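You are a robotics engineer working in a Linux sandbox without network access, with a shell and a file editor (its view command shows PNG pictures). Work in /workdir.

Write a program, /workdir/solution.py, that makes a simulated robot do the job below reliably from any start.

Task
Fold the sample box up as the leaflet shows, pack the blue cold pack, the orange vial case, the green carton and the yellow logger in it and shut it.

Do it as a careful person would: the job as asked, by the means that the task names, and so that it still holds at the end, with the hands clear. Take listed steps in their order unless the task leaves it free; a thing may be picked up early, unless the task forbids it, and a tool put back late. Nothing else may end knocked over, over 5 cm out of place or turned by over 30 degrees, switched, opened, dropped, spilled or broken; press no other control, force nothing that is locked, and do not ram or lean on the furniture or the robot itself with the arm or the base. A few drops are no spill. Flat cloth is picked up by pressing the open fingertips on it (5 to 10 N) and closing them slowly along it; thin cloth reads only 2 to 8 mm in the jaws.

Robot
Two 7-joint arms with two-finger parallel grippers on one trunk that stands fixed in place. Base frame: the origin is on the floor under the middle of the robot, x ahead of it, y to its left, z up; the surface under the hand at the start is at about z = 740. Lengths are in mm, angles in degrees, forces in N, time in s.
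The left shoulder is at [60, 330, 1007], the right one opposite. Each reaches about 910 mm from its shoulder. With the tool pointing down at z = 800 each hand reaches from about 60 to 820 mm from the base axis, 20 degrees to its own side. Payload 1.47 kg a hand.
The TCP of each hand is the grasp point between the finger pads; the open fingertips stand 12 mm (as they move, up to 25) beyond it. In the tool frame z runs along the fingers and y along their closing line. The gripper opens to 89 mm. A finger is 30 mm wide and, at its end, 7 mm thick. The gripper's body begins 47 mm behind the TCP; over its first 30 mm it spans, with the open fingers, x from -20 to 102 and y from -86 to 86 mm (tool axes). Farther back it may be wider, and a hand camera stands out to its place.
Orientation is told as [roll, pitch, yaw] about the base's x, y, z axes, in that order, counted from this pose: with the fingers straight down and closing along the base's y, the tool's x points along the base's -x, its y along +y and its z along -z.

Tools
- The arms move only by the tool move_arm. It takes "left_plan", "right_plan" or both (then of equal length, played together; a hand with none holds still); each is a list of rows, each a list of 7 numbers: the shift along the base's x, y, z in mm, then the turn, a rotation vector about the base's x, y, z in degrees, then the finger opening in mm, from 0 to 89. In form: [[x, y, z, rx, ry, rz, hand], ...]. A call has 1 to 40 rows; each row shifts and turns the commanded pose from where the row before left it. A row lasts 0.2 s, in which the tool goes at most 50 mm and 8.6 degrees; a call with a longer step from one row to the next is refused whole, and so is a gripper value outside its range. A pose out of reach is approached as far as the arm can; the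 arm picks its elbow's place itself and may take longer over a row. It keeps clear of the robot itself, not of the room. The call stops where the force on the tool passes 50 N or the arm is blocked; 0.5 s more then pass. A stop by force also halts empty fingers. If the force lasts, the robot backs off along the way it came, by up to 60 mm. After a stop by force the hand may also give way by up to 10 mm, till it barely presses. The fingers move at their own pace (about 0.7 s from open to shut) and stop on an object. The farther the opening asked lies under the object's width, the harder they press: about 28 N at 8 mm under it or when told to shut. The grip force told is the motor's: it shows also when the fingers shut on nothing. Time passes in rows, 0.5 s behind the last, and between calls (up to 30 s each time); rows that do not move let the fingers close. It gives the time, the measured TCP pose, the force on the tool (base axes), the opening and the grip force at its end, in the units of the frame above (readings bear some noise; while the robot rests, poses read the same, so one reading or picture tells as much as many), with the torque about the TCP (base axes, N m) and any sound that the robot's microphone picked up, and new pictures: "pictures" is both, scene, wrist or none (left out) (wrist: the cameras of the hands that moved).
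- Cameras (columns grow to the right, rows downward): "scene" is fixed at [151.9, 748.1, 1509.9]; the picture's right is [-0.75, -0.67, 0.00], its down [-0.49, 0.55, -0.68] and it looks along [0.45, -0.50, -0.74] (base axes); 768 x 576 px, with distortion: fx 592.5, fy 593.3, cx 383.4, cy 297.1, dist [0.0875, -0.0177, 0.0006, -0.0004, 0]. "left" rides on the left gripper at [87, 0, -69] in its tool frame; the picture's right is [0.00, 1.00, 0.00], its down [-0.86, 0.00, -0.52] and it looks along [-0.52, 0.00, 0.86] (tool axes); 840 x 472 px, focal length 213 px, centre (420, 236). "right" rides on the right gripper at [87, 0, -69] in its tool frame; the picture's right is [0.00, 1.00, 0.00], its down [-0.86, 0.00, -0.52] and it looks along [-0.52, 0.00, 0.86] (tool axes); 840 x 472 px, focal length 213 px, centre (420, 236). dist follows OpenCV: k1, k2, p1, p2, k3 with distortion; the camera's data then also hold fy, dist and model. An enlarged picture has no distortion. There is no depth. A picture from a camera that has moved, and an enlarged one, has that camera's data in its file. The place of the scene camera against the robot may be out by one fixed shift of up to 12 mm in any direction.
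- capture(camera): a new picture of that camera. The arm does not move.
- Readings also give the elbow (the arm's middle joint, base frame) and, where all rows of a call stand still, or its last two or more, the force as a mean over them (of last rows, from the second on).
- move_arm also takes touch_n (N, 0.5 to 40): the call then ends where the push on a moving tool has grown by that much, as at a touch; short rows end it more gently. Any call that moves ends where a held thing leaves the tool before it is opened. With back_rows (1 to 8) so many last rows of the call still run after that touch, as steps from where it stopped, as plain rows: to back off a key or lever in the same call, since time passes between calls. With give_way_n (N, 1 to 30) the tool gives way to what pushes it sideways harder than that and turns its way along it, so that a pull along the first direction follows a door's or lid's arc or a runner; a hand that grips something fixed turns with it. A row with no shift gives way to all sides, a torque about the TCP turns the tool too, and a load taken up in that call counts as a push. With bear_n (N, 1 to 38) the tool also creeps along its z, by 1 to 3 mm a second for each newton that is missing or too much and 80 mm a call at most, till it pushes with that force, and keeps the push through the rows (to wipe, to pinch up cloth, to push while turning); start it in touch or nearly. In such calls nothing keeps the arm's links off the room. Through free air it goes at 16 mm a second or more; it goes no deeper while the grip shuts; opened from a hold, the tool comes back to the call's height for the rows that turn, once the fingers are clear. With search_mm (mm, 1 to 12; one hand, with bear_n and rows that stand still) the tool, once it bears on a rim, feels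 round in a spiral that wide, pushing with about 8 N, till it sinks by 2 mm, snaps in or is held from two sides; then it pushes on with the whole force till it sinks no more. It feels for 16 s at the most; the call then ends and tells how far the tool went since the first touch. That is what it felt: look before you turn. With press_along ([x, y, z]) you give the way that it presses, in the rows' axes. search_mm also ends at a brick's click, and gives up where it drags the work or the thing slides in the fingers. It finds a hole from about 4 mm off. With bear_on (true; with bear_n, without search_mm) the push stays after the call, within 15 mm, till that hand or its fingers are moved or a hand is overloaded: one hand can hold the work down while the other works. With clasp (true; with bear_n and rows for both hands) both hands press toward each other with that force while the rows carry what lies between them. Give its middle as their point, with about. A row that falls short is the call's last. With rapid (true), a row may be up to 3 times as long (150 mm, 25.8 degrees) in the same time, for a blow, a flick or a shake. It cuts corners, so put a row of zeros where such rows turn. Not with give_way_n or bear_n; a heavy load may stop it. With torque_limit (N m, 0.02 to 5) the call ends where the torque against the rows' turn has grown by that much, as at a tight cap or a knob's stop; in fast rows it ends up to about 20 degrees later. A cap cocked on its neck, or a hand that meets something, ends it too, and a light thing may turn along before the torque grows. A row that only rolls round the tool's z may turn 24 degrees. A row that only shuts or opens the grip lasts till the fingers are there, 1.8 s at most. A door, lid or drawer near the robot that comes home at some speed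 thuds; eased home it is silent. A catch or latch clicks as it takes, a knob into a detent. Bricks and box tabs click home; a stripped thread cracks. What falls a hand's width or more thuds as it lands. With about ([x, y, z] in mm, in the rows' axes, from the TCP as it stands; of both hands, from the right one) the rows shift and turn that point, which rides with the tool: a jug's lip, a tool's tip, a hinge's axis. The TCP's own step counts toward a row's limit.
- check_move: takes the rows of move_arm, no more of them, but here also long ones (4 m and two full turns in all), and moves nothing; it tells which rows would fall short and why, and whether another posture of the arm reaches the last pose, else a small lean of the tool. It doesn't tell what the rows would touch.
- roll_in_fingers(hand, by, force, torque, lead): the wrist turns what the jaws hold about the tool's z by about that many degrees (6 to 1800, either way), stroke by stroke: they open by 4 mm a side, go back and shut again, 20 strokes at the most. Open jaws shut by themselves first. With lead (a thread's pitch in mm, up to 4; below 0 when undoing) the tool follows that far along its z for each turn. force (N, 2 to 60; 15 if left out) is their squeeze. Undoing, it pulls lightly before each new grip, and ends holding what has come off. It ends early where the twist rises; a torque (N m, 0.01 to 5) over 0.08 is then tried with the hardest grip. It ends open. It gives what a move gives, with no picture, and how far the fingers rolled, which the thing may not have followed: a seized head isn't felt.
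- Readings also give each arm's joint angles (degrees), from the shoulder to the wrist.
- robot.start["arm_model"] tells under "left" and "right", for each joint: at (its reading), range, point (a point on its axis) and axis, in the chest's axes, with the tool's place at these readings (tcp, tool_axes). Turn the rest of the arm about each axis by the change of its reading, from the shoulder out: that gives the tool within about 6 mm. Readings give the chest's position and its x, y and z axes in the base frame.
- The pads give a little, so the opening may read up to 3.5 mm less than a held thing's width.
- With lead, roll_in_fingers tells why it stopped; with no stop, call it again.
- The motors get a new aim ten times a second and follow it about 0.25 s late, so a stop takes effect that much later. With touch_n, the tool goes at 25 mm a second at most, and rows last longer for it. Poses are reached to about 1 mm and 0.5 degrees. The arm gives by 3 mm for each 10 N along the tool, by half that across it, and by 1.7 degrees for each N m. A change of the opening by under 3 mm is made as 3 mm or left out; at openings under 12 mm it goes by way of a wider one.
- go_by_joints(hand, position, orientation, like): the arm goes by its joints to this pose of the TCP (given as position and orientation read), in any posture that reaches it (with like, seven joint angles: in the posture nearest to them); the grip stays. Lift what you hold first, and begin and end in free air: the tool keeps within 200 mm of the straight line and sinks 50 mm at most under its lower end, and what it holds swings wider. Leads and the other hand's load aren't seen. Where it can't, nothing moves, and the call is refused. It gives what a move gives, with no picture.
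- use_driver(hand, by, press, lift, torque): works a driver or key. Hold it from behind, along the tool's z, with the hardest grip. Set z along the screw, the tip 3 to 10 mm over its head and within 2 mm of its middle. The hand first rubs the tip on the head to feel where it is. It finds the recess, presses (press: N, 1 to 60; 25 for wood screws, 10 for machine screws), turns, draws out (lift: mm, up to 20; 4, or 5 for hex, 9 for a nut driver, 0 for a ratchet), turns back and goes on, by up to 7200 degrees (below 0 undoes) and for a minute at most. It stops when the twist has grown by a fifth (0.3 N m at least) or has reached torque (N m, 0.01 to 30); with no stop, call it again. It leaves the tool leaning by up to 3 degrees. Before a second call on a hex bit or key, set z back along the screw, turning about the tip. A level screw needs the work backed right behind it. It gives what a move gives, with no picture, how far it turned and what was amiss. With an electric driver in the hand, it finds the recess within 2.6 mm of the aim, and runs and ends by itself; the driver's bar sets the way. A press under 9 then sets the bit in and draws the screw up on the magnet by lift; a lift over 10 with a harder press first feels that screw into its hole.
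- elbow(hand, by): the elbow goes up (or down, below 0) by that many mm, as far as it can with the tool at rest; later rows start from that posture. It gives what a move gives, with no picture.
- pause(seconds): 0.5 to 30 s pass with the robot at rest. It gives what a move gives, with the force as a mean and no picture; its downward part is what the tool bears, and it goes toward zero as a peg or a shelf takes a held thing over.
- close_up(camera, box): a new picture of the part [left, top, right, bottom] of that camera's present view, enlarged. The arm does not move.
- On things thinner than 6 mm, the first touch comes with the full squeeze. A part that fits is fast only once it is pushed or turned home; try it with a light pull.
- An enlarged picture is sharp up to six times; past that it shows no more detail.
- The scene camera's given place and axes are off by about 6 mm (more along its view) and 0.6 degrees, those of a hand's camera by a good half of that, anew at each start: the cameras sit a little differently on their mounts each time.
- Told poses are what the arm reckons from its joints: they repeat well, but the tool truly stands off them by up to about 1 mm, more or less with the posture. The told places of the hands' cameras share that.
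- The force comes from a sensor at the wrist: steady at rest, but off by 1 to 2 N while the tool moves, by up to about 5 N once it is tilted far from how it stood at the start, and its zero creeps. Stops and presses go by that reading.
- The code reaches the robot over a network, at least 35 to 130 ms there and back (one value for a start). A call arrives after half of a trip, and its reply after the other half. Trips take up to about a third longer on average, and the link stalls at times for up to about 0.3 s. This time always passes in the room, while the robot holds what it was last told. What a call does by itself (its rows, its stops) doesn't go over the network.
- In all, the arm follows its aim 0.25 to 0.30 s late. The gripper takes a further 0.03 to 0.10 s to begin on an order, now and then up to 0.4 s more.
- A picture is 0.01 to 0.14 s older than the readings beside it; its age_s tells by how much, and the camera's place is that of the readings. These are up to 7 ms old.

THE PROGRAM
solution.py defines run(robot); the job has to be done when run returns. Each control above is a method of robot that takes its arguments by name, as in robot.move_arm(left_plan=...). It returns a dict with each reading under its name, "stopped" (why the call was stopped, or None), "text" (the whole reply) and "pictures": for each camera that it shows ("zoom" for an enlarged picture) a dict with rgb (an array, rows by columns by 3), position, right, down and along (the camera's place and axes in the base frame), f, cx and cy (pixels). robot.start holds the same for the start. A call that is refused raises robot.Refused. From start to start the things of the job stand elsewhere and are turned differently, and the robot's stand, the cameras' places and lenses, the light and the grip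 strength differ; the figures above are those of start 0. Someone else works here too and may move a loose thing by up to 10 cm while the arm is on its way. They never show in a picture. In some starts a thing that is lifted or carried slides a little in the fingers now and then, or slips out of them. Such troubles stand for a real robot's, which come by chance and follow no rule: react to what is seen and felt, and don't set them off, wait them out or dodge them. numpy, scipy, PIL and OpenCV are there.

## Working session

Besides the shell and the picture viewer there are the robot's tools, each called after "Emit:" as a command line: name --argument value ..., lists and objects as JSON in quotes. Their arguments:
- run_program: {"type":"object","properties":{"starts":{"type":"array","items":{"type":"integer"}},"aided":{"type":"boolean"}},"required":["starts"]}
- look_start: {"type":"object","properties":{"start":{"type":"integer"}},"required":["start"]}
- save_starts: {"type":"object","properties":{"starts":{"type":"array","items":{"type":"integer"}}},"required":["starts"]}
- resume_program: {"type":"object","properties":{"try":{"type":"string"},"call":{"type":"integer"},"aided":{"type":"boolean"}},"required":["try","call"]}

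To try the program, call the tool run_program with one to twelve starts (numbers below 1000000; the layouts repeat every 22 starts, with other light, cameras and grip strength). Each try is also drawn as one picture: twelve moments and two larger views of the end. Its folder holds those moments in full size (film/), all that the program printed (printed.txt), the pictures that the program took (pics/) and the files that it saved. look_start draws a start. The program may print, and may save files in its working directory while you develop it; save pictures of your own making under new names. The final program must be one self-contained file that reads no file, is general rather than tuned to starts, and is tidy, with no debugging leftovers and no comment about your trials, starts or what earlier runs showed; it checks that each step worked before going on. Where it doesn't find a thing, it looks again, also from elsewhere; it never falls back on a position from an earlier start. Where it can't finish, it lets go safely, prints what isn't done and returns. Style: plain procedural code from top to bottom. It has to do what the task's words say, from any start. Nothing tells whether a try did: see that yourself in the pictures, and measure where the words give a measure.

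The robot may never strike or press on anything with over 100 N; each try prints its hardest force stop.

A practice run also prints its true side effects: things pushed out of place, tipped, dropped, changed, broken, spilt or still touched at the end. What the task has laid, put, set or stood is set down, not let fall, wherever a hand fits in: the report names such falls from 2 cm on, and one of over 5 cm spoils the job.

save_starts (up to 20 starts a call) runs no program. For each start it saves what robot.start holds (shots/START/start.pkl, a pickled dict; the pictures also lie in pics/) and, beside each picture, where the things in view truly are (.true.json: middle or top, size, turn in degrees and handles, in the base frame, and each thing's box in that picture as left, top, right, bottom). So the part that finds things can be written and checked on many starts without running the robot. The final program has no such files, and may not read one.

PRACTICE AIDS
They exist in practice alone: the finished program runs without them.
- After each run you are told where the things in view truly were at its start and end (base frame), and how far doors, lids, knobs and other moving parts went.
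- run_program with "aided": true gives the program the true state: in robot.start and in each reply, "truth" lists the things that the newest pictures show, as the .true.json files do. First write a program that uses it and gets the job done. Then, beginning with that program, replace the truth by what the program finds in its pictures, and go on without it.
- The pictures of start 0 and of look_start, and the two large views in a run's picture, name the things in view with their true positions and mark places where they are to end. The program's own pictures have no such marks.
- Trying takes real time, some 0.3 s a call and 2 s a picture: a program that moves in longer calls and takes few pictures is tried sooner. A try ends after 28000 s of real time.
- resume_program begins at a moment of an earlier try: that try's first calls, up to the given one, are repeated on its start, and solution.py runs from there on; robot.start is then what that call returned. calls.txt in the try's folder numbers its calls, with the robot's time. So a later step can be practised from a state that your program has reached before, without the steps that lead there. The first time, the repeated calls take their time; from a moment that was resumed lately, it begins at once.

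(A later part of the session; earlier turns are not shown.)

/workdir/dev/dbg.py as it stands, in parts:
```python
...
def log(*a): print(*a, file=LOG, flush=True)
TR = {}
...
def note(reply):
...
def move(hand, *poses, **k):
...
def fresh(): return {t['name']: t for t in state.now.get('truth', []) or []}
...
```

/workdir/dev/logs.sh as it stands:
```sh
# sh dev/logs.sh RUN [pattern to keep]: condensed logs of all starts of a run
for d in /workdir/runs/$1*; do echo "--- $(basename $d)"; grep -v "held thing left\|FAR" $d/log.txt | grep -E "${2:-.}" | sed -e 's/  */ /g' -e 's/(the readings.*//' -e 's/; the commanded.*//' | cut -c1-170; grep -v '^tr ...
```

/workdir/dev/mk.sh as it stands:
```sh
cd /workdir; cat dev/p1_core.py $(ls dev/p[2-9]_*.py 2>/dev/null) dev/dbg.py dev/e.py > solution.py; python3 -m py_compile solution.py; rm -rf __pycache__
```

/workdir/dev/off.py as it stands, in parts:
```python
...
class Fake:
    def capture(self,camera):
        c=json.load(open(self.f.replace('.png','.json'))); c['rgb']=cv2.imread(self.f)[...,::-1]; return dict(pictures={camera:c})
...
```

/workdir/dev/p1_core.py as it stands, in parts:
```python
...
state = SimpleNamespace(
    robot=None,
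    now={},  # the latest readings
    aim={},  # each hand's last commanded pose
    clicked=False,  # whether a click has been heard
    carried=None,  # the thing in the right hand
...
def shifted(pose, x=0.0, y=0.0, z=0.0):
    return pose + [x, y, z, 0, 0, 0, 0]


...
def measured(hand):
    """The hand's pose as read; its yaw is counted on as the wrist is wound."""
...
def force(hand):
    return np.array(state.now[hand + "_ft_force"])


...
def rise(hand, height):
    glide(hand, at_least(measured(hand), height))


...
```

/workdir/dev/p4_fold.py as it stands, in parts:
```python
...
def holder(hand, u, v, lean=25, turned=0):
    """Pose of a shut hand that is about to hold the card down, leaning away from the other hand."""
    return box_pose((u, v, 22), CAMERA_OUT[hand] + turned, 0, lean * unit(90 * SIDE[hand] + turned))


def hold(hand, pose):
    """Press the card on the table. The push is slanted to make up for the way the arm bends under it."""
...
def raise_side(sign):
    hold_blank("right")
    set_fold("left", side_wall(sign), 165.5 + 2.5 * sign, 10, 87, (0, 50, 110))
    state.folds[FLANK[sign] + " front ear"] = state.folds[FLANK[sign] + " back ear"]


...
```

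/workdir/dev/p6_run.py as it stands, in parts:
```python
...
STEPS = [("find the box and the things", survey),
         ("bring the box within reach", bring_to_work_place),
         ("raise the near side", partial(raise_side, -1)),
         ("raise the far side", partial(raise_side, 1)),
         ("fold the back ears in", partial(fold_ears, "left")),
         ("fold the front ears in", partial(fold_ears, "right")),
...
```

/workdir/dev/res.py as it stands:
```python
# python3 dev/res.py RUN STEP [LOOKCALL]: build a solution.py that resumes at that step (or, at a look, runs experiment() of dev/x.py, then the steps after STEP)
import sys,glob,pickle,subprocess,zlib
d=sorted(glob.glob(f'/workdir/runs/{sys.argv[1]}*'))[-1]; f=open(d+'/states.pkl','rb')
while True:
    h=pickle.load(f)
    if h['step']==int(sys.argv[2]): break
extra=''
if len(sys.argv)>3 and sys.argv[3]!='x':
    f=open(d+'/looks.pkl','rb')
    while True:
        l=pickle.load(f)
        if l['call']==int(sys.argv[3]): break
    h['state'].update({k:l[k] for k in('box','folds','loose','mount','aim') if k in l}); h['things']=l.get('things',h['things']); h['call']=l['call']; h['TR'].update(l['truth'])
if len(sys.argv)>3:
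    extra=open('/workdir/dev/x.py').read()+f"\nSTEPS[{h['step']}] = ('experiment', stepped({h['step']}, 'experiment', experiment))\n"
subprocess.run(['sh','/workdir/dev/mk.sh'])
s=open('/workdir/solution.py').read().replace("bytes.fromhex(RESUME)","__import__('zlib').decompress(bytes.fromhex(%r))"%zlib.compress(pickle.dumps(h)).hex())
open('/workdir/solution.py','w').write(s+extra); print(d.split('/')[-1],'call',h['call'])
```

Emit:
resume_program --try "084_start138" --call 201 --aided true

```text
start 138: the program ran to its end; ended at 503 s after 35 calls; force stops 1, the hardest at 87 N; side effects: sendout lid is still touched; picture: runs/091_start138/film.png
truly, at the start (base frame, mm): sample box middle [602.0, 100.0, 741.0], turned -9.0 degrees; blue cold pack middle [828.0, -143.0, 750.0], turned 28.0 degrees; sample box inside top [602.0, 102.0, 743.0], turned -9.0 degrees; orange vial case middle [685.0, -290.0, 751.0], turned -59.0 degrees; green carton middle [605.0, -155.0, 751.0], turned -139.0 degrees; yellow logger middle [840.0, -252.0, 749.0], turned 118.0 degrees; sample box left side middle [475.0, 119.0, 741.0], turned to 0.0 degrees (shut 90.0, open 0.0); sample box left back ear middle [491.0, 226.0, 741.0], turned to 0.0 degrees (shut 90.0, open 0.0); sample box left front ear middle [459.0, 13.0, 741.0], turned to -0.0 degrees (shut 90.0, open 0.0); sample box back wall middle [618.0, 207.0, 741.0], turned to -0.0 degrees (shut 90.0, open 0.0); sample box front wall middle [585.0, -7.0, 741.0], turned to -0.0 degrees (shut 90.0, open 0.0); sample box inner wall middle [576.0, -66.0, 741.0], turned to -0.0 degrees (shut 90.0, open 0.0); sample box left lid wing middle [518.0, 330.0, 741.0], turned to 0.0 degrees (shut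 90.0, open 0.0); sample box wall top middle [581.0, -37.0, 741.0], turned to -0.0 degrees (shut 90.0, open 0.0); sample box lid middle [634.0, 309.0, 741.0], turned to 0.0 degrees (shut 90.0, open 0.0); sample box right side middle [728.0, 80.0, 741.0], turned to 0.0 degrees (shut 90.0, open 0.0)
truly, at the end (base frame, mm): sample box middle [501.0, 103.0, 742.0], turned -19.0 degrees; sample box inside top [502.0, 104.0, 743.0], turned -19.0 degrees; sample box back wall middle [537.0, 205.0, 742.0], turned to -0.0 degrees (shut 90.0, open 0.0); sample box lid middle [570.0, 302.0, 741.0], turned to 0.0 degrees (shut 90.0, open 0.0); sample box right back ear middle [595.0, 153.0, 768.0], turned to 90.5 degrees (shut 90.0, open 0.0); sample box left back ear middle [458.0, 199.0, 768.0], turned to 91.6 degrees (shut 90.0, open 0.0); sample box left lid wing middle [483.0, 336.0, 762.0], turned to 100.0 degrees (shut 90.0, open 0.0); sample box lid flap middle [602.0, 396.0, 742.0], turned to 0.3 degrees (shut 90.0, open 0.0); sample box right lid wing middle [682.0, 267.0, 742.0], turned to 1.4 degrees (shut 90.0, open 0.0); sample box left side middle [406.0, 136.0, 768.0], turned to 90.2 degrees (shut 90.0, open 0.0); sample box right side middle [598.0, 70.0, 768.0], turned to 89.3 degrees (shut 90.0, open 0.0); sample box inner wall middle [477.0, 32.0, 768.0], turned to 89.1 degrees (shut 90.0, open 0.0); sample box wall top middle [476.0, 28.0, 795.0], turned to 90.2 degrees (shut 90.0, open 0.0); sample box front wall middle [475.0, 25.0, 768.0], turned to 89.5 degrees (shut 90.0, open 0.0); leaflet middle [967.0, 143.0, 873.0], turned -83.0 degrees
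truly, parts that move: sample box left side turns from 90 (shut) to 0 (open) degrees: 0 at the start, 0 to 90.2 on the way, 90.2 at the end; sample box left back ear turns from 90 (shut) to 0 (open) degrees: 0 at the start, 0 to 91.9 on the way, 91.6 at the end; sample box left front ear turns from 90 (shut) to 0 (open) degrees: -0 at the start, -0 to -0 on the way, -0 at the end; sample box back wall turns from 90 (shut) to 0 (open) degrees: -0 at the start, -0 to -0 on the way, -0 at the end; sample box front wall turns from 90 (shut) to 0 (open) degrees: -0 at the start, -0 to 89.5 on the way, 89.5 at the end; sample box inner wall turns from 90 (shut) to 0 (open) degrees: -0 at the start, -0 to 89.1 on the way, 89.1 at the end; sample box left lid wing turns from 90 (shut) to 0 (open) degrees: 0 at the start, 0 to 100.1 on the way, 100 at the end; sample box wall top turns from 90 (shut) to 0 (open) degrees: -0 at the start, -0 to 90.2 on the way, 90.2 at the end
The box is folded, packed and shut.
```

```bash
cd /workdir && grep -v "look#" runs/091_start138/log.txt | sed 's/  */ /g' | cut -c1-200
```

```text
start t 408.4 [551.0, 92.0, 742.0] -1.0 [554.0, 303.0, 741.0] 0.1 R [ 554.6 250.5 771.5 -269.5 -1.8 -26.6] [ 3.8 0.6 29.3] 0.0 22.2 None
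p t 409.5 [551.0, 92.0, 742.0] -1.0 [554.0, 303.0, 741.0] 0.1 R [ 554.6 250.5 771.5 -269.5 -1.8 -26.7] [ 3.6 0. 30. ] 0.0 22.0 None
p t 410.6 [551.0, 92.0, 742.0] -1.0 [554.0, 303.0, 741.0] 0.1 R [ 554.6 250.5 771.5 -269.5 -1.8 -26.7] [ 3.8 0. 29.9] 0.0 22.7 None
p t 411.7 [551.0, 92.0, 742.0] -1.0 [554.0, 303.0, 741.0] 0.1 R [ 554.6 250.5 771.5 -269.5 -1.8 -26.7] [ 3.7 0.2 30. ] 0.0 21.8 None
p t 412.8 [551.0, 92.0, 742.0] -1.0 [554.0, 303.0, 741.0] 0.1 R [ 554.6 250.5 771.5 -269.5 -1.8 -26.7] [ 3.6 0. 30.1] 0.0 21.9 None
p t 413.9 [551.0, 92.0, 742.0] -1.0 [554.0, 303.0, 741.0] 0.1 R [ 554.6 250.5 771.5 -269.5 -1.8 -26.7] [ 3.5 -0.1 29.7] 0.0 22.5 None
p t 415.1 [551.0, 92.0, 742.0] -1.0 [554.0, 303.0, 741.0] 0.1 R [ 554.6 250.5 771.5 -269.5 -1.8 -26.7] [ 3.5 0. 29.7] 0.0 21.9 None
p t 416.2 [551.0, 92.0, 742.0] -1.0 [554.0, 303.0, 741.0] 0.1 R [ 554.6 250.5 771.5 -269.5 -1.8 -26.7] [ 3.4 -0.1 30. ] 0.0 21.9 None
p t 417.3 [551.0, 92.0, 742.0] -1.0 [554.0, 303.0, 741.0] 0.1 R [ 554.6 250.5 771.5 -269.5 -1.8 -26.7] [ 3.5 -0.1 29.9] 0.0 22.1 None
p t 427.9 [551.0, 92.0, 742.0] -1.0 [554.0, 303.0, 741.0] 0.1 R [ 554.6 250.5 771.5 -269.5 -1.8 -26.6] [ 3.2 -0.1 29.9] 0.0 22.0 None
p t 438.6 [551.0, 92.0, 742.0] -1.0 [554.0, 303.0, 741.0] 0.1 R [ 554.5 250.5 771.5 -269.5 -1.8 -26.6] [ 3.5 -0.1 29.9] 0.0 22.1 None
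p t 449.2 [551.0, 92.0, 742.0] -1.0 [554.0, 303.0, 741.0] 0.1 R [ 554.5 250.5 771.5 -269.5 -1.8 -26.6] [ 3.1 -0.2 29.9] 0.0 22.2 None
p t 459.8 [551.0, 92.0, 742.0] -1.0 [554.0, 303.0, 741.0] 0.1 R [ 554.5 250.5 771.5 -269.5 -1.8 -26.6] [ 3.3 -0.1 29.9] 0.0 22.0 None
p t 470.4 [551.0, 92.0, 742.0] -1.0 [554.0, 303.0, 741.0] 0.1 R [ 554.4 250.5 771.5 -269.5 -1.8 -26.6] [ 3.4 -0.2 30. ] 0.0 22.1 None
p t 481.0 [551.0, 92.0, 742.0] -1.0 [553.0, 303.0, 741.0] 0.1 R [ 554.4 250.5 771.5 -269.5 -1.8 -26.6] [ 3.1 -0.3 29.9] 0.0 22.2 None
p t 491.7 [551.0, 92.0, 742.0] -1.0 [553.0, 303.0, 741.0] 0.1 R [ 554.4 250.5 771.5 -269.5 -1.8 -26.6] [ 3.3 -0.4 29.9] 0.0 21.8 None
p t 502.3 [550.0, 92.0, 742.0] -1.0 [553.0, 303.0, 741.0] 0.1 R [ 554.3 250.5 771.5 -269.5 -1.7 -26.6] [ 3. -0.3 30.2] 0.0 22.0 None
 STOP 235 stopped in row 2 (right hand): the force on the tool passed its limit at 87 N (the readings are from after the stop); the commanded pose is 
the right hand was knocked off the box t 503.3 [501.0, 103.0, 742.0] -19.0 [570.0, 302.0, 741.0] 0.0 R [ 554.1 252.2 772.4 -269.4 -1.5 -25.9] [ 0.6 -0.2 1.5] 0.0 23.4 None
#236 t503 == 5 box[553.3 94.2 0.4] f90 inner89 NbE92 NfE90 NW100 NS90 FbE90 FfE90 FW1 FS89 top90
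```

```bash
cd /workdir; cat > dev/x.py <<'EOF'
def where(tag):
    note(state.robot.capture(camera='left')); t = fresh().get('sample box') or TR['sample box']
    log(tag, 't', state.now['t'], t['centre'], t['yaw'], 'R', measured('right')[:6], force('right'))
def experiment():
    where('start')
    rise('right', 60)
    hold('right', holder('right', 0, 168, lean=12))
    where('held')
    here = measured('left')
    try:
        for _ in range(16):
            move('left', *[shifted(here, x=40, y=30), shifted(here, x=-40, y=30)] * 6, here, step=30); where('moved')
    except Failed as e:
        where(str(e))
    note(state.robot.capture(camera='scene'))
    STEPS.clear()
EOF
python3 dev/res.py 084_start138 5 201
```

```text
084_start138 call 201
```

Emit:
resume_program --try "084_start138" --call 201 --aided true

```text
start 138: the program ran to its end; ended at 548 s after 41 calls; force stops 0; side effects: sendout lid is still touched; picture: runs/092_start138/film.png
truly, at the start (base frame, mm): sample box middle [602.0, 100.0, 741.0], turned -9.0 degrees; blue cold pack middle [828.0, -143.0, 750.0], turned 28.0 degrees; sample box inside top [602.0, 102.0, 743.0], turned -9.0 degrees; orange vial case middle [685.0, -290.0, 751.0], turned -59.0 degrees; green carton middle [605.0, -155.0, 751.0], turned -139.0 degrees; yellow logger middle [840.0, -252.0, 749.0], turned 118.0 degrees; sample box left side middle [475.0, 119.0, 741.0], turned to 0.0 degrees (shut 90.0, open 0.0); sample box left back ear middle [491.0, 226.0, 741.0], turned to 0.0 degrees (shut 90.0, open 0.0); sample box left front ear middle [459.0, 13.0, 741.0], turned to -0.0 degrees (shut 90.0, open 0.0); sample box back wall middle [618.0, 207.0, 741.0], turned to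 -0.0 degrees (shut 90.0, open 0.0); sample box front wall middle [585.0, -7.0, 741.0], turned to -0.0 degrees (shut 90.0, open 0.0); sample box inner wall middle [576.0, -66.0, 741.0], turned to -0.0 degrees (shut 90.0, open 0.0); sample box left lid wing middle [518.0, 330.0, 741.0], turned to 0.0 degrees (shut 90.0, open 0.0); sample box wall top middle [581.0, -37.0, 741.0], turned to -0.0 degrees (shut 90.0, open 0.0); sample box lid middle [634.0, 309.0, 741.0], turned to 0.0 degrees (shut 90.0, open 0.0); sample box right side middle [728.0, 80.0, 741.0], turned to 0.0 degrees (shut 90.0, open 0.0)
truly, at the end (base frame, mm): sample box middle [543.0, 86.0, 742.0], turned 0.0 degrees; sample box inside top [543.0, 88.0, 743.0], turned 0.0 degrees; green carton middle [605.0, -155.0, 751.0], turned -139.0 degrees; sample box lid middle [544.0, 297.0, 741.0], turned to 0.1 degrees (shut 90.0, open 0.0); sample box back wall middle [543.0, 194.0, 741.0], turned to -0.0 degrees (shut 90.0, open 0.0); sample box left lid wing middle [450.0, 301.0, 762.0], turned to 100.1 degrees (shut 90.0, open 0.0); sample box right back ear middle [616.0, 164.0, 768.0], turned to 90.7 degrees (shut 90.0, open 0.0); sample box left back ear middle [471.0, 164.0, 768.0], turned to 91.8 degrees (shut 90.0, open 0.0); sample box lid flap middle [544.0, 396.0, 742.0], turned to 0.0 degrees (shut 90.0, open 0.0); sample box right lid wing middle [661.0, 300.0, 742.0], turned to 0.2 degrees (shut 90.0, open 0.0); sample box right side middle [645.0, 86.0, 768.0], turned to 89.3 degrees (shut 90.0, open 0.0); sample box left side middle [442.0, 86.0, 768.0], turned to 90.1 degrees (shut 90.0, open 0.0); sample box inner wall middle [543.0, 11.0, 768.0], turned to 89.1 degrees (shut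 90.0, open 0.0); sample box wall top middle [543.0, 8.0, 795.0], turned to 90.2 degrees (shut 90.0, open 0.0); sample box front wall middle [543.0, 4.0, 768.0], turned to 89.5 degrees (shut 90.0, open 0.0); leaflet middle [967.0, 143.0, 873.0], turned -83.0 degrees
truly, parts that move: sample box left side turns from 90 (shut) to 0 (open) degrees: 0 at the start, 0 to 90.1 on the way, 90.1 at the end; sample box left back ear turns from 90 (shut) to 0 (open) degrees: 0 at the start, 0 to 91.9 on the way, 91.8 at the end; sample box left front ear turns from 90 (shut) to 0 (open) degrees: -0 at the start, -0 to -0 on the way, -0 at the end; sample box back wall turns from 90 (shut) to 0 (open) degrees: -0 at the start, -0 to -0 on the way, -0 at the end; sample box front wall turns from 90 (shut) to 0 (open) degrees: -0 at the start, -0 to 89.5 on the way, 89.5 at the end; sample box inner wall turns from 90 (shut) to 0 (open) degrees: -0 at the start, -0 to 89.1 on the way, 89.1 at the end; sample box left lid wing turns from 90 (shut) to 0 (open) degrees: 0 at the start, 0 to 100.1 on the way, 100.1 at the end; sample box wall top turns from 90 (shut) to 0 (open) degrees: -0 at the start, -0 to 90.2 on the way, 90.2 at the end
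The box is folded, packed and shut.
```

```bash
cd /workdir && grep -v "look#" runs/092_start138/log.txt | sed 's/  */ /g' | cut -c1-160
```

```text
start t 408.4 [551.0, 92.0, 742.0] -1.0 R [ 554.6 250.5 771.5 -269.5 -1.8 -26.6] [ 3.8 0.6 29.3]
 FAR 204 right 735 ['approach', 'travel', 'glide']
 FAR 206 right 726 ['approach', 'travel', 'glide']
#208 t418 hold r tip[ 0.6 168.3 5.5] F[ 0.1 0.5 20.3] g0 f90 inner89 NbE92 NfE90 NW100 NS90 FbE91 FfE90 FS89 top90
held t 417.7 [543.0, 86.0, 742.0] 0.0 R [ 545.3 250.7 769.9 -269.7 -1. -13. ] [ 0.1 0.5 20.3]
moved t 425.7 [543.0, 86.0, 742.0] 0.0 R [ 545.2 250.4 769.9 -269.7 -1.5 -13.4] [-1.9 -0.8 31.9]
moved t 433.8 [543.0, 86.0, 742.0] 0.0 R [ 545.2 250.4 769.9 -269.7 -1.4 -13.4] [-2.2 -0.8 32.4]
moved t 441.8 [543.0, 86.0, 742.0] 0.0 R [ 545.2 250.4 769.9 -269.7 -1.5 -13.4] [-1.9 -0.6 31.7]
moved t 449.9 [543.0, 86.0, 742.0] 0.0 R [ 545.2 250.5 769.9 -269.7 -1.5 -13.4] [-2.3 -0.6 32.4]
moved t 457.9 [543.0, 86.0, 742.0] 0.0 R [ 545.2 250.5 769.9 -269.7 -1.4 -13.4] [-1.6 -0.5 31.7]
moved t 466.0 [543.0, 86.0, 742.0] 0.0 R [ 545.2 250.5 769.9 -269.7 -1.5 -13.4] [-1.9 -0.6 31.9]
moved t 474.0 [543.0, 86.0, 742.0] 0.0 R [ 545.3 250.5 769.9 -269.7 -1.5 -13.4] [-1.9 -0.9 32. ]
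moved t 482.1 [543.0, 86.0, 742.0] 0.0 R [ 545.3 250.5 769.9 -269.7 -1.5 -13.4] [-2.1 -0.5 31.8]
moved t 490.4 [543.0, 86.0, 742.0] 0.0 R [ 545.3 250.5 769.9 -269.7 -1.4 -13.4] [-1.9 -0.8 32. ]
moved t 498.4 [543.0, 86.0, 742.0] 0.0 R [ 545.3 250.5 769.9 -269.7 -1.5 -13.4] [-1.8 -0.6 31.6]
moved t 506.5 [543.0, 86.0, 742.0] 0.0 R [ 545.3 250.5 769.9 -269.7 -1.5 -13.4] [-1.8 -1. 32.1]
moved t 514.5 [543.0, 86.0, 742.0] 0.0 R [ 545.3 250.5 769.9 -269.7 -1.5 -13.4] [-1.5 -0.7 31.5]
moved t 522.6 [543.0, 86.0, 742.0] 0.0 R [ 545.3 250.5 769.9 -269.7 -1.5 -13.4] [-1.6 -0.9 31.7]
moved t 530.6 [543.0, 86.0, 742.0] 0.0 R [ 545.3 250.5 769.9 -269.7 -1.5 -13.4] [-1.5 -0.8 31.6]
moved t 538.7 [543.0, 86.0, 742.0] 0.0 R [ 545.4 250.5 769.9 -269.7 -1.5 -13.4] [-1.6 -0.4 31.3]
moved t 547.7 [543.0, 86.0, 742.0] 0.0 R [ 545.4 250.5 769.9 -269.7 -1.5 -13.4] [-1.7 -0.8 31.5]
#242 t548 == 5 box[545.1 88. -0. ] f90 inner89 NbE92 NfE90 NW100 NS90 FbE91 FfE90 FS89 top90
```

```bash
cd /workdir; for s in 138 30 62 135; do echo "-- $s"; awk '/== 2 /,/== 5 /' runs/088_start$s/log.txt | grep -E "look|push_up" | sed -e 's/.*look#/#/' -e 's/ ok n.*\] / /' -e 's/tip.*g[0-9]* / /' | cut -c1-120; done; for r in runs/07[14]*; do awk '/== 2 /,/== 3 /' $r/log.txt | grep look | tail -1 | grep -o "FS[0-9/]*"; done | tr '\n' ' '
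```

```text
-- 138
#90 l NbE-34/-38 NfE-39/-38 NS98/94
#99 t199 push_up FS l  NbE-38 NfE-38 NS94 FbE-17 FfE-17 FS143
#103 l FbE-12/-13 FfE-14/-13 FS89/87 NbE-37/-38 NfE-38/-38 NS94/94
#105 l FbE-13/-13 FfE-14/-13 FS89/87 NbE-37/-38 NfE-39/-38 NS95/94
#112 l FbE90/90 FfE-14/-13 FS87/86 NbE-37/-38 NfE-38/-38 NS95/94
#119 l FbE89/90 FfE-14/-13 FS87/86 NbE90/91 NfE-38/-38 NS91/90
#122 l FfE-14/-13 FS87/86 NfE-37/-38 NS92/90
#127 r FfE-13/-13 FS87/86 NfE-36/-38 NS92/90
#134 r FfE89/91 FS86/85 NfE-36/-38 NS92/90
#141 r FfE89/91 FS86/85 NfE90/93 NS90/88
-- 30
#54 l NbE-38 NfE-40/-39 NS96/94
#63 t143 push_up FS l  NbE-39 NfE-39 NS94 FbE-17 FfE-17 FS143
#67 l FbE-13/-13 FfE-14/-13 FS88/87 NbE-39/-39 NfE-39/-39 NS95/94
#69 l FbE-13/-13 FfE-15/-13 FS88/87 NbE-39/-39 NfE-41/-39 NS95/94
#76 l FbE89/91 FfE-15/-13 FS87/86 NbE-39/-39 NfE-40/-39 NS95/94
#83 l FbE89/91 FfE-14/-13 FS87/86 NbE90/91 NfE-40/-39 NS91/90
#86 l FfE-14/-13 FS87/86 NfE-37 NS91/90
#91 r FfE-14/-13 FS86/86 NfE-39 NS90/90
#98 r FfE89/90 FS85/85 NfE-39 NS91/90
#105 r FfE89/90 FS85/85 NfE90/90 NS90/89
-- 62
#54 l NbE-35/-37 NfE-38/-37 NS95/94
#63 t141 push_up FS l  NbE-37 NfE-37 NS94 FbE-18 FfE-18 FS143
#67 l FbE-12/-13 FfE-14/-13 FS89/87 NbE-37/-37 NfE-38/-37 NS95/94
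#69 l FbE-12/-13 FfE-14/-13 FS89/87 NbE-38/-37 NfE-40/-37 NS95/94
#76 l FbE90/91 FfE-14/-13 FS87/85 NbE-38/-37 NfE-39/-37 NS95/94
#83 l FbE89/91 FfE-14/-13 FS87/85 NbE90/91 NfE-38/-37 NS91/89
#86 l FfE-13/-13 FS87/85 NfE-37/-37 NS91/89
#91 r FfE-13/-13 FS86/85 NfE-37/-37 NS90/89
#98 r FfE90/90 FS87/86 NfE-37/-37 NS90/89
#105 r FfE89/90 FS87/86 NfE90/90 NS89/88
-- 135
#64 l NbE-32 NfE-35/-34 NS95/93
#73 t158 push_up FS l  NbE-34 NfE-34 NS92 FbE-17 FfE-17 FS143
#77 l FbE-12/-13 FfE-16/-13 FS88/87 NbE-34/-34 NfE-34/-34 NS94/92
#79 l FbE-12/-13 FfE-14/-13 FS88/87 NbE-34/-34 NfE-35/-34 NS93/92
#86 l FbE90/91 FfE-14/-13 FS87/86 NbE-34/-34 NfE-35/-34 NS94/92
#93 l FbE85/91 FfE-14/-13 FS87/86 NbE90/92 NfE-34/-34 NS89/88
#96 l FfE-13/-13 FS87/86 NfE-33 NS89/88
#101 r FfE-13/-13 FS87/86 NfE-33 NS90/88
#108 r FfE89/90 FS88/87 NfE-33 NS90/88
#115 r FfE89/90 FS88/87 NfE90/92 NS90/89
FS88/86 FS88/87 FS88/87 FS89/87 FS88/87 FS88/87 FS87/86 FS87/86 FS88/88 FS88/87 FS88/86 FS88/87 FS88/87 FS88/88 FS88/87 FS87/87 FS88/87 FS87/87 FS90/88 FS87/87 FS89/87 FS89/88 FS89/87 FS89/88 
```

```bash
cd /workdir && sed -i 's/165.5 + 2.5 \* sign/168 + 5 * sign/' dev/p4_fold.py && sh dev/mk.sh && echo "del STEPS[8:]" >> solution.py
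```

```text
(no output)
```

Emit:
run_program --starts '[30,7,138,62]' --aided true

```text
start 30: the program ran to its end; ended at 409 s after 195 calls; force stops 2, the hardest at 50 N; side effects: none; picture: runs/093_start30/film.png
truly, at the start (base frame, mm): sample box middle [478.0, 212.0, 741.0], turned 36.0 degrees; blue cold pack middle [482.0, -88.0, 750.0], turned 39.0 degrees; sample box inside top [477.0, 214.0, 743.0], turned 36.0 degrees; orange vial case middle [522.0, -257.0, 751.0], turned -25.0 degrees; green carton middle [400.0, -224.0, 751.0], turned 0.0 degrees; yellow logger middle [579.0, -121.0, 749.0], turned -95.0 degrees; sample box left side middle [375.0, 137.0, 741.0], turned to 0.0 degrees (shut 90.0, open 0.0); sample box front wall middle [542.0, 125.0, 741.0], turned to -0.0 degrees (shut 90.0, open 0.0); sample box left front ear middle [438.0, 50.0, 741.0], turned to -0.0 degrees (shut 90.0, open 0.0); sample box back wall middle [415.0, 300.0, 741.0], turned to -0.0 degrees (shut 90.0, open 0.0); sample box left back ear middle [311.0, 224.0, 741.0], turned to 0.0 degrees (shut 90.0, open 0.0); sample box wall top middle [560.0, 101.0, 741.0], turned to -0.0 degrees (shut 90.0, open 0.0); sample box inner wall middle [577.0, 77.0, 741.0], turned to -0.0 degrees (shut 90.0, open 0.0); sample box right side middle [582.0, 288.0, 741.0], turned to 0.0 degrees (shut 90.0, open 0.0); sample box right front ear middle [645.0, 201.0, 741.0], turned to -0.0 degrees (shut 90.0, open 0.0); sample box right back ear middle [519.0, 375.0, 741.0], turned to 0.0 degrees (shut 90.0, open 0.0)
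truly, at the end (base frame, mm): sample box middle [553.0, 238.0, 742.0], turned -3.0 degrees; blue cold pack middle [482.0, -88.0, 750.0], turned 39.0 degrees; sample box inside top [553.0, 240.0, 743.0], turned -3.0 degrees; orange vial case middle [522.0, -257.0, 751.0], turned -25.0 degrees; green carton middle [400.0, -224.0, 751.0], turned 0.0 degrees; yellow logger middle [579.0, -121.0, 749.0], turned -95.0 degrees; sample box wall top middle [548.0, 160.0, 794.0], turned to 93.8 degrees (shut 90.0, open 0.0); sample box inner wall middle [549.0, 164.0, 768.0], turned to 85.4 degrees (shut 90.0, open 0.0); sample box front wall middle [548.0, 156.0, 768.0], turned to 89.5 degrees (shut 90.0, open 0.0); sample box right front ear middle [620.0, 156.0, 768.0], turned to 89.6 degrees (shut 90.0, open 0.0); sample box right side middle [654.0, 232.0, 768.0], turned to 90.2 degrees (shut 90.0, open 0.0); sample box left front ear middle [477.0, 164.0, 768.0], turned to 89.6 degrees (shut 90.0, open 0.0); sample box left side middle [452.0, 244.0, 768.0], turned to 90.2 degrees (shut 90.0, open 0.0); sample box right back ear middle [630.0, 312.0, 768.0], turned to 90.7 degrees (shut 90.0, open 0.0); sample box left back ear middle [486.0, 320.0, 768.0], turned to 90.8 degrees (shut 90.0, open 0.0); sample box back wall middle [560.0, 346.0, 741.0], turned to -0.0 degrees (shut 90.0, open 0.0)
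truly, parts that move: sample box left side turns from 90 (shut) to 0 (open) degrees: 0 at the start, 0 to 158.1 on the way, 90.2 at the end; sample box front wall turns from 90 (shut) to 0 (open) degrees: -0 at the start, -0 to 90.6 on the way, 89.5 at the end; sample box left front ear turns from 90 (shut) to 0 (open) degrees: -0 at the start, -69.4 to 158.3 on the way, 89.6 at the end; sample box back wall turns from 90 (shut) to 0 (open) degrees: -0 at the start, -0.2 to 0.1 on the way, -0 at the end; sample box left back ear turns from 90 (shut) to 0 (open) degrees: 0 at the start, -69.3 to 158.5 on the way, 90.8 at the end; sample box wall top turns from 90 (shut) to 0 (open) degrees: -0 at the start, -0 to 98.2 on the way, 93.8 at the end; sample box inner wall turns from 90 (shut) to 0 (open) degrees: -0 at the start, -0 to 110 on the way, 85.4 at the end; sample box right side turns from 90 (shut) to 0 (open) degrees: 0 at the start, 0 to 156 on the way, 90.2 at the end
The box is folded, packed and shut.

start 7: the program ran to its end; ended at 346 s after 160 calls; force stops 0; side effects: none; picture: runs/093_start7/film.png
truly, at the start (base frame, mm): sample box middle [563.0, 126.0, 741.0], turned 142.0 degrees; blue cold pack middle [679.0, -302.0, 750.0], turned 102.0 degrees; sample box inside top [562.0, 124.0, 743.0], turned 142.0 degrees; orange vial case middle [547.0, -218.0, 751.0], turned 65.0 degrees; green carton middle [697.0, -182.0, 751.0], turned -150.0 degrees; yellow logger middle [490.0, -370.0, 749.0], turned 8.0 degrees; sample box right back ear middle [396.0, 119.0, 741.0], turned to 0.0 degrees (shut 90.0, open 0.0); sample box right lid wing middle [339.0, 28.0, 741.0], turned to 0.0 degrees (shut 90.0, open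 0.0); sample box back wall middle [497.0, 40.0, 741.0], turned to -0.0 degrees (shut 90.0, open 0.0); sample box lid middle [434.0, -41.0, 741.0], turned to -0.0 degrees (shut 90.0, open 0.0); sample box lid flap middle [373.0, -119.0, 741.0], turned to 0.0 degrees (shut 90.0, open 0.0); sample box right side middle [461.0, 204.0, 741.0], turned to 0.0 degrees (shut 90.0, open 0.0); sample box left lid wing middle [524.0, -116.0, 741.0], turned to 0.0 degrees (shut 90.0, open 0.0); sample box left back ear middle [598.0, -38.0, 741.0], turned to 0.0 degrees (shut 90.0, open 0.0); sample box right front ear middle [527.0, 289.0, 741.0], turned to -0.0 degrees (shut 90.0, open 0.0); sample box left side middle [664.0, 47.0, 741.0], turned to 0.0 degrees (shut 90.0, open 0.0)
truly, at the end (base frame, mm): sample box middle [517.0, 228.0, 742.0], turned -2.0 degrees; sample box inside top [518.0, 229.0, 743.0], turned -2.0 degrees; orange vial case middle [547.0, -218.0, 751.0], turned 65.0 degrees; green carton middle [697.0, -182.0, 751.0], turned -150.0 degrees; yellow logger middle [490.0, -370.0, 749.0], turned 8.0 degrees; sample box wall top middle [515.0, 149.0, 794.0], turned to 93.8 degrees (shut 90.0, open 0.0); sample box inner wall middle [515.0, 153.0, 768.0], turned to 85.4 degrees (shut 90.0, open 0.0); sample box front wall middle [515.0, 146.0, 768.0], turned to 89.5 degrees (shut 90.0, open 0.0); sample box right front ear middle [587.0, 147.0, 768.0], turned to 89.6 degrees (shut 90.0, open 0.0); sample box left front ear middle [443.0, 152.0, 768.0], turned to 89.6 degrees (shut 90.0, open 0.0); sample box right side middle [619.0, 224.0, 768.0], turned to 90.2 degrees (shut 90.0, open 0.0); sample box left side middle [416.0, 231.0, 768.0], turned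 to 90.2 degrees (shut 90.0, open 0.0); sample box right back ear middle [592.0, 303.0, 768.0], turned to 90.7 degrees (shut 90.0, open 0.0); sample box left back ear middle [448.0, 308.0, 768.0], turned to 91.0 degrees (shut 90.0, open 0.0); sample box back wall middle [521.0, 336.0, 742.0], turned to -0.0 degrees (shut 90.0, open 0.0); sample box left lid wing middle [407.0, 446.0, 742.0], turned to 0.3 degrees (shut 90.0, open 0.0)
truly, parts that move: sample box right back ear turns from 90 (shut) to 0 (open) degrees: 0 at the start, -70.7 to 158 on the way, 90.7 at the end; sample box right lid wing turns from 90 (shut) to 0 (open) degrees: 0 at the start, 0 to 0.1 on the way, 0.1 at the end; sample box back wall turns from 90 (shut) to 0 (open) degrees: -0 at the start, -0.1 to 1.3 on the way, -0 at the end; sample box lid turns from 90 (shut) to 0 (open) degrees: -0 at the start, -0.1 to -0 on the way, -0 at the end; sample box lid flap turns from 90 (shut) to 0 (open) degrees: 0 at the start, 0 to 0 on the way, 0 at the end; sample box right side turns from 90 (shut) to 0 (open) degrees: 0 at the start, 0 to 158.5 on the way, 90.2 at the end; sample box left lid wing turns from 90 (shut) to 0 (open) degrees: 0 at the start, 0 to 0.3 on the way, 0.3 at the end; sample box left back ear turns from 90 (shut) to 0 (open) degrees: 0 at the start, -54.2 to 158.4 on the way, 91 at the end
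The box is folded, packed and shut.

start 138: the program ran to its end; ended at 411 s after 212 calls; force stops 0; side effects: none; picture: runs/093_start138/film.png
truly, at the start (base frame, mm): sample box middle [602.0, 100.0, 741.0], turned -9.0 degrees; blue cold pack middle [828.0, -143.0, 750.0], turned 28.0 degrees; sample box inside top [602.0, 102.0, 743.0], turned -9.0 degrees; orange vial case middle [685.0, -290.0, 751.0], turned -59.0 degrees; green carton middle [605.0, -155.0, 751.0], turned -139.0 degrees; yellow logger middle [840.0, -252.0, 749.0], turned 118.0 degrees; sample box left side middle [475.0, 119.0, 741.0], turned to 0.0 degrees (shut 90.0, open 0.0); sample box left back ear middle [491.0, 226.0, 741.0], turned to 0.0 degrees (shut 90.0, open 0.0); sample box left front ear middle [459.0, 13.0, 741.0], turned to -0.0 degrees (shut 90.0, open 0.0); sample box back wall middle [618.0, 207.0, 741.0], turned to -0.0 degrees (shut 90.0, open 0.0); sample box front wall middle [585.0, -7.0, 741.0], turned to -0.0 degrees (shut 90.0, open 0.0); sample box inner wall middle [576.0, -66.0, 741.0], turned to -0.0 degrees (shut 90.0, open 0.0); sample box left lid wing middle [518.0, 330.0, 741.0], turned to 0.0 degrees (shut 90.0, open 0.0); sample box wall top middle [581.0, -37.0, 741.0], turned to -0.0 degrees (shut 90.0, open 0.0); sample box lid middle [634.0, 309.0, 741.0], turned to 0.0 degrees (shut 90.0, open 0.0); sample box right side middle [728.0, 80.0, 741.0], turned to 0.0 degrees (shut 90.0, open 0.0)
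truly, at the end (base frame, mm): sample box middle [567.0, 211.0, 742.0], turned 0.0 degrees; blue cold pack middle [579.0, -261.0, 750.0], turned 28.0 degrees; sample box inside top [567.0, 213.0, 743.0], turned 0.0 degrees; green carton middle [605.0, -155.0, 751.0], turned -139.0 degrees; yellow logger middle [722.0, -188.0, 749.0], turned 119.0 degrees; sample box wall top middle [568.0, 133.0, 794.0], turned to 93.9 degrees (shut 90.0, open 0.0); sample box inner wall middle [567.0, 137.0, 768.0], turned to 85.3 degrees (shut 90.0, open 0.0); sample box front wall middle [568.0, 129.0, 768.0], turned to 89.5 degrees (shut 90.0, open 0.0); sample box right front ear middle [640.0, 133.0, 768.0], turned to 89.6 degrees (shut 90.0, open 0.0); sample box left front ear middle [496.0, 132.0, 768.0], turned to 89.6 degrees (shut 90.0, open 0.0); sample box right side middle [668.0, 212.0, 768.0], turned to 89.9 degrees (shut 90.0, open 0.0); sample box left side middle [466.0, 211.0, 768.0], turned to 90.4 degrees (shut 90.0, open 0.0); sample box right back ear middle [639.0, 290.0, 768.0], turned to 90.6 degrees (shut 90.0, open 0.0); sample box left back ear middle [494.0, 288.0, 768.0], turned to 91.0 degrees (shut 90.0, open 0.0); sample box back wall middle [566.0, 320.0, 742.0], turned to 0.0 degrees (shut 90.0, open 0.0); sample box left lid wing middle [448.0, 425.0, 742.0], turned to 0.0 degrees (shut 90.0, open 0.0)
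truly, parts that move: sample box left side turns from 90 (shut) to 0 (open) degrees: 0 at the start, 0 to 157.2 on the way, 90.4 at the end; sample box left back ear turns from 90 (shut) to 0 (open) degrees: 0 at the start, -66.3 to 158.7 on the way, 91 at the end; sample box left front ear turns from 90 (shut) to 0 (open) degrees: -0 at the start, -66.4 to 160.5 on the way, 89.6 at the end; sample box back wall turns from 90 (shut) to 0 (open) degrees: -0 at the start, -0 to 0.3 on the way, 0 at the end; sample box front wall turns from 90 (shut) to 0 (open) degrees: -0 at the start, -0.1 to 90.6 on the way, 89.5 at the end; sample box inner wall turns from 90 (shut) to 0 (open) degrees: -0 at the start, -0 to 108.9 on the way, 85.3 at the end; sample box left lid wing turns from 90 (shut) to 0 (open) degrees: 0 at the start, 0 to 0 on the way, 0 at the end; sample box wall top turns from 90 (shut) to 0 (open) degrees: -0 at the start, -0 to 98.1 on the way, 93.9 at the end
The box is folded, packed and shut.

start 62: the program ran to its end; ended at 331 s after 160 calls; force stops 0; side effects: none; picture: runs/093_start62/film.png
truly, at the start (base frame, mm): sample box middle [639.0, 51.0, 741.0], turned 29.0 degrees; blue cold pack middle [565.0, -183.0, 750.0], turned -19.0 degrees; sample box inside top [638.0, 53.0, 743.0], turned 29.0 degrees; orange vial case middle [515.0, -317.0, 751.0], turned -120.0 degrees; green carton middle [734.0, -221.0, 751.0], turned 93.0 degrees; yellow logger middle [616.0, -257.0, 749.0], turned 88.0 degrees; sample box left back ear middle [475.0, 83.0, 741.0], turned to 0.0 degrees (shut 90.0, open 0.0); sample box left lid wing middle [432.0, 182.0, 741.0], turned to 0.0 degrees (shut 90.0, open 0.0);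 sample box left side middle [527.0, -11.0, 741.0], turned to 0.0 degrees (shut 90.0, open 0.0); sample box back wall middle [586.0, 146.0, 741.0], turned to -0.0 degrees (shut 90.0, open 0.0); sample box lid middle [536.0, 236.0, 741.0], turned to 0.0 degrees (shut 90.0, open 0.0); sample box left front ear middle [579.0, -105.0, 741.0], turned to -0.0 degrees (shut 90.0, open 0.0); sample box lid flap middle [489.0, 322.0, 741.0], turned to 0.0 degrees (shut 90.0, open 0.0); sample box right back ear middle [699.0, 208.0, 741.0], turned to 0.0 degrees (shut 90.0, open 0.0); sample box front wall middle [691.0, -43.0, 741.0], turned to -0.0 degrees (shut 90.0, open 0.0); sample box right lid wing middle [637.0, 296.0, 741.0], turned to 0.0 degrees (shut 90.0, open 0.0)
truly, at the end (base frame, mm): sample box middle [546.0, 236.0, 741.0], turned 1.0 degrees; blue cold pack middle [565.0, -183.0, 750.0], turned -19.0 degrees; sample box inside top [546.0, 238.0, 743.0], turned 1.0 degrees; orange vial case middle [515.0, -317.0, 751.0], turned -120.0 degrees; green carton middle [734.0, -221.0, 751.0], turned 93.0 degrees; sample box wall top middle [547.0, 158.0, 794.0], turned to 93.9 degrees (shut 90.0, open 0.0); sample box inner wall middle [547.0, 162.0, 768.0], turned to 85.3 degrees (shut 90.0, open 0.0); sample box front wall middle [547.0, 155.0, 768.0], turned to 89.5 degrees (shut 90.0, open 0.0); sample box right front ear middle [619.0, 159.0, 768.0], turned to 89.6 degrees (shut 90.0, open 0.0); sample box left front ear middle [475.0, 157.0, 768.0], turned to 89.6 degrees (shut 90.0, open 0.0); sample box right side middle [647.0, 238.0, 768.0], turned to 90.0 degrees (shut 90.0, open 0.0); sample box left side middle [444.0, 235.0, 768.0], turned to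 90.2 degrees (shut 90.0, open 0.0); sample box right back ear middle [617.0, 315.0, 768.0], turned to 90.7 degrees (shut 90.0, open 0.0); sample box left back ear middle [473.0, 314.0, 768.0], turned to 90.5 degrees (shut 90.0, open 0.0); sample box back wall middle [544.0, 345.0, 742.0], turned to 0.0 degrees (shut 90.0, open 0.0); sample box left lid wing middle [426.0, 450.0, 742.0], turned to 0.0 degrees (shut 90.0, open 0.0)
truly, parts that move: sample box left back ear turns from 90 (shut) to 0 (open) degrees: 0 at the start, -68.3 to 157.9 on the way, 90.5 at the end; sample box left lid wing turns from 90 (shut) to 0 (open) degrees: 0 at the start, 0 to 0 on the way, 0 at the end; sample box left side turns from 90 (shut) to 0 (open) degrees: 0 at the start, 0 to 157.8 on the way, 90.2 at the end; sample box back wall turns from 90 (shut) to 0 (open) degrees: -0 at the start, -0 to 0.8 on the way, 0 at the end; sample box lid turns from 90 (shut) to 0 (open) degrees: 0 at the start, 0 to 0 on the way, -0 at the end; sample box left front ear turns from 90 (shut) to 0 (open) degrees: -0 at the start, -68.4 to 159.2 on the way, 89.6 at the end; sample box lid flap turns from 90 (shut) to 0 (open) degrees: 0 at the start, 0 to 0 on the way, 0 at the end; sample box right back ear turns from 90 (shut) to 0 (open) degrees: 0 at the start, -54 to 158.3 on the way, 90.7 at the end
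The box is folded, packed and shut.
```

```bash
cd /workdir && sh dev/logs.sh 093 "STOP|FAILED|RECOVER|== (3|5) |BAD|push_up .S|roll_inner|SOUND" | cut -c1-150
```

```text
--- 093_start138
#89 t156 push_up NS l tip[-87.7 19. 40.7] F[-4.2 0.1 1.5] g30 NS88
#104 t186 push_up NS l tip[-52.6 20.5 23.2] F[-11.4 2.7 17. ] g32 NbE-34 NfE-34 NS149
#119 t223 push_up FS l tip[57.7 19.3 23. ] F[ 6.2 0.6 13.8] g32 NbE-37 NfE-37 NS93 FbE-20 FfE-20 FS144
#123 t238 == 3 box[565.8 214.4 0.8] NbE-37 NfE-37 NS93 FbE-20 FfE-20 FS89
#162 t319 == 5 box[568.7 212.1 -0.2] NbE91 NfE93 NS88 FbE91 FfE91 FS87
#199 t391 roll_inner_wall f r tip[ 0.1 -78.1 7.8] F[ 0.1 -0. -0.3] g22 f90 inner100 NbE91 NfE90 NS90 FbE91 FfE90 FS90 top79
 SOUND 201 heard: click, click
The box is folded, packed and shut.
--- 093_start30
#33 t71 push_up NS l tip[-87.9 19.5 39.9] F[-3.8 -0.4 0.3] g30 NS84
 STOP 48 stopped in row 26 (right hand): the force on the tool passed its limit at 50 N 
FAILED move:196 < move:1524 < glide:212 < push_up:1057 < set_fold:1071 < raise_side:1148 the right hand was knocked off the box
#57 t114 RECOVERED box[549.2 238.8 -1.7] {'NS': 69} NbE-1 NfE-1 NS68
 STOP 65 stopped in row 27 (right hand): the force on the tool passed its limit at 50 N 
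FAILED move:196 < move:1524 < glide:212 < push_up:1057 < set_fold:1071 < raise_side:1148 the right hand was knocked off the box
#74 t151 RECOVERED box[552.5 239.7 -3.9] {'NS': 75} NbE-1 NfE-1 NS74
#82 t170 push_up NS l tip[-52.3 20.1 22.7] F[-12. 1.2 16.9] g33 NbE-41 NfE-41 NS151
#97 t209 push_up FS l tip[58.6 20.5 22.3] F[ 7. -0.5 14.1] g32 NbE-39 NfE-39 NS94 FbE-21 FfE-22 FS145
#101 t224 == 3 box[552.7 240.7 -3.2] NbE-39 NfE-39 NS94 FbE-30 FfE-30 FS92
#139 t304 == 5 box[556.2 236.4 -3.9] NbE91 NfE91 NS89 FbE91 FfE92 FS89
#182 t389 roll_inner_wall f r tip[ 0.2 -78. 8.3] F[-0.2 -0. 0.2] g22 f90 inner103 NbE91 NfE90 NS90 FbE91 FfE90 FS90 top76
 SOUND 185 heard: click, click
The box is folded, packed and shut.
--- 093_start62
#33 t71 push_up NS l tip[-87.7 18.8 40.5] F[-3.3 -0.2 1. ] g31 NS84
#48 t102 push_up NS l tip[-53.1 19.9 22.7] F[-12. 1.9 17.2] g34 NbE-36 NfE-36 NS150
#64 t141 push_up FS l tip[58.5 19.3 22.5] F[ 7.1 -0.2 14.2] g32 NbE-38 NfE-38 NS94 FbE-20 FfE-21 FS144
#68 t155 == 3 box[541.5 237.4 0.9] NbE-38 NfE-38 NS94 FbE-25 FfE-25 FS90
#106 t233 == 5 box[545.4 233. 0.5] NbE90 NfE91 NS90 FbE91 FfE90 FS88
#147 t312 roll_inner_wall f r tip[ -0.1 -77.4 7. ] F[0. 0.4 0. ] g22 f90 inner100 NbE90 NfE90 NS90 FbE91 FfE90 FS90 top79
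 SOUND 149 heard: click, click
The box is folded, packed and shut.
--- 093_start7
#33 t69 push_up FS l tip[ 88.2 -18.7 39.4] F[4.1 1. 2.1] g30 FS85
#58 t127 push_up NS l tip[-50. 19.5 23.5] F[-7.4 0.1 15.6] g32 NbE-28 NfE-28 NS147 FS51
#65 t153 push_up FS l tip[58.8 20.3 22. ] F[ 7.6 0.9 15.5] g32 NbE-28 NfE-29 NS91 FbE-27 FfE-27 FS147
#69 t168 == 3 box[518.9 228.9 -1.6] NbE-28 NfE-29 NS91 FbE-39 FfE-39 FS94
#107 t246 == 5 box[519.1 227.1 -2.2] NbE91 NfE92 NS88 FbE91 FfE90 FS90
#147 t325 roll_inner_wall f r tip[ -0.1 -78.4 5.2] F[ 0.1 -0.3 -0.2] g22 f90 inner101 NbE91 NfE90 NS90 FbE91 FfE90 FS90 top78
 SOUND 149 heard: click, click
The box is folded, packed and shut.
```

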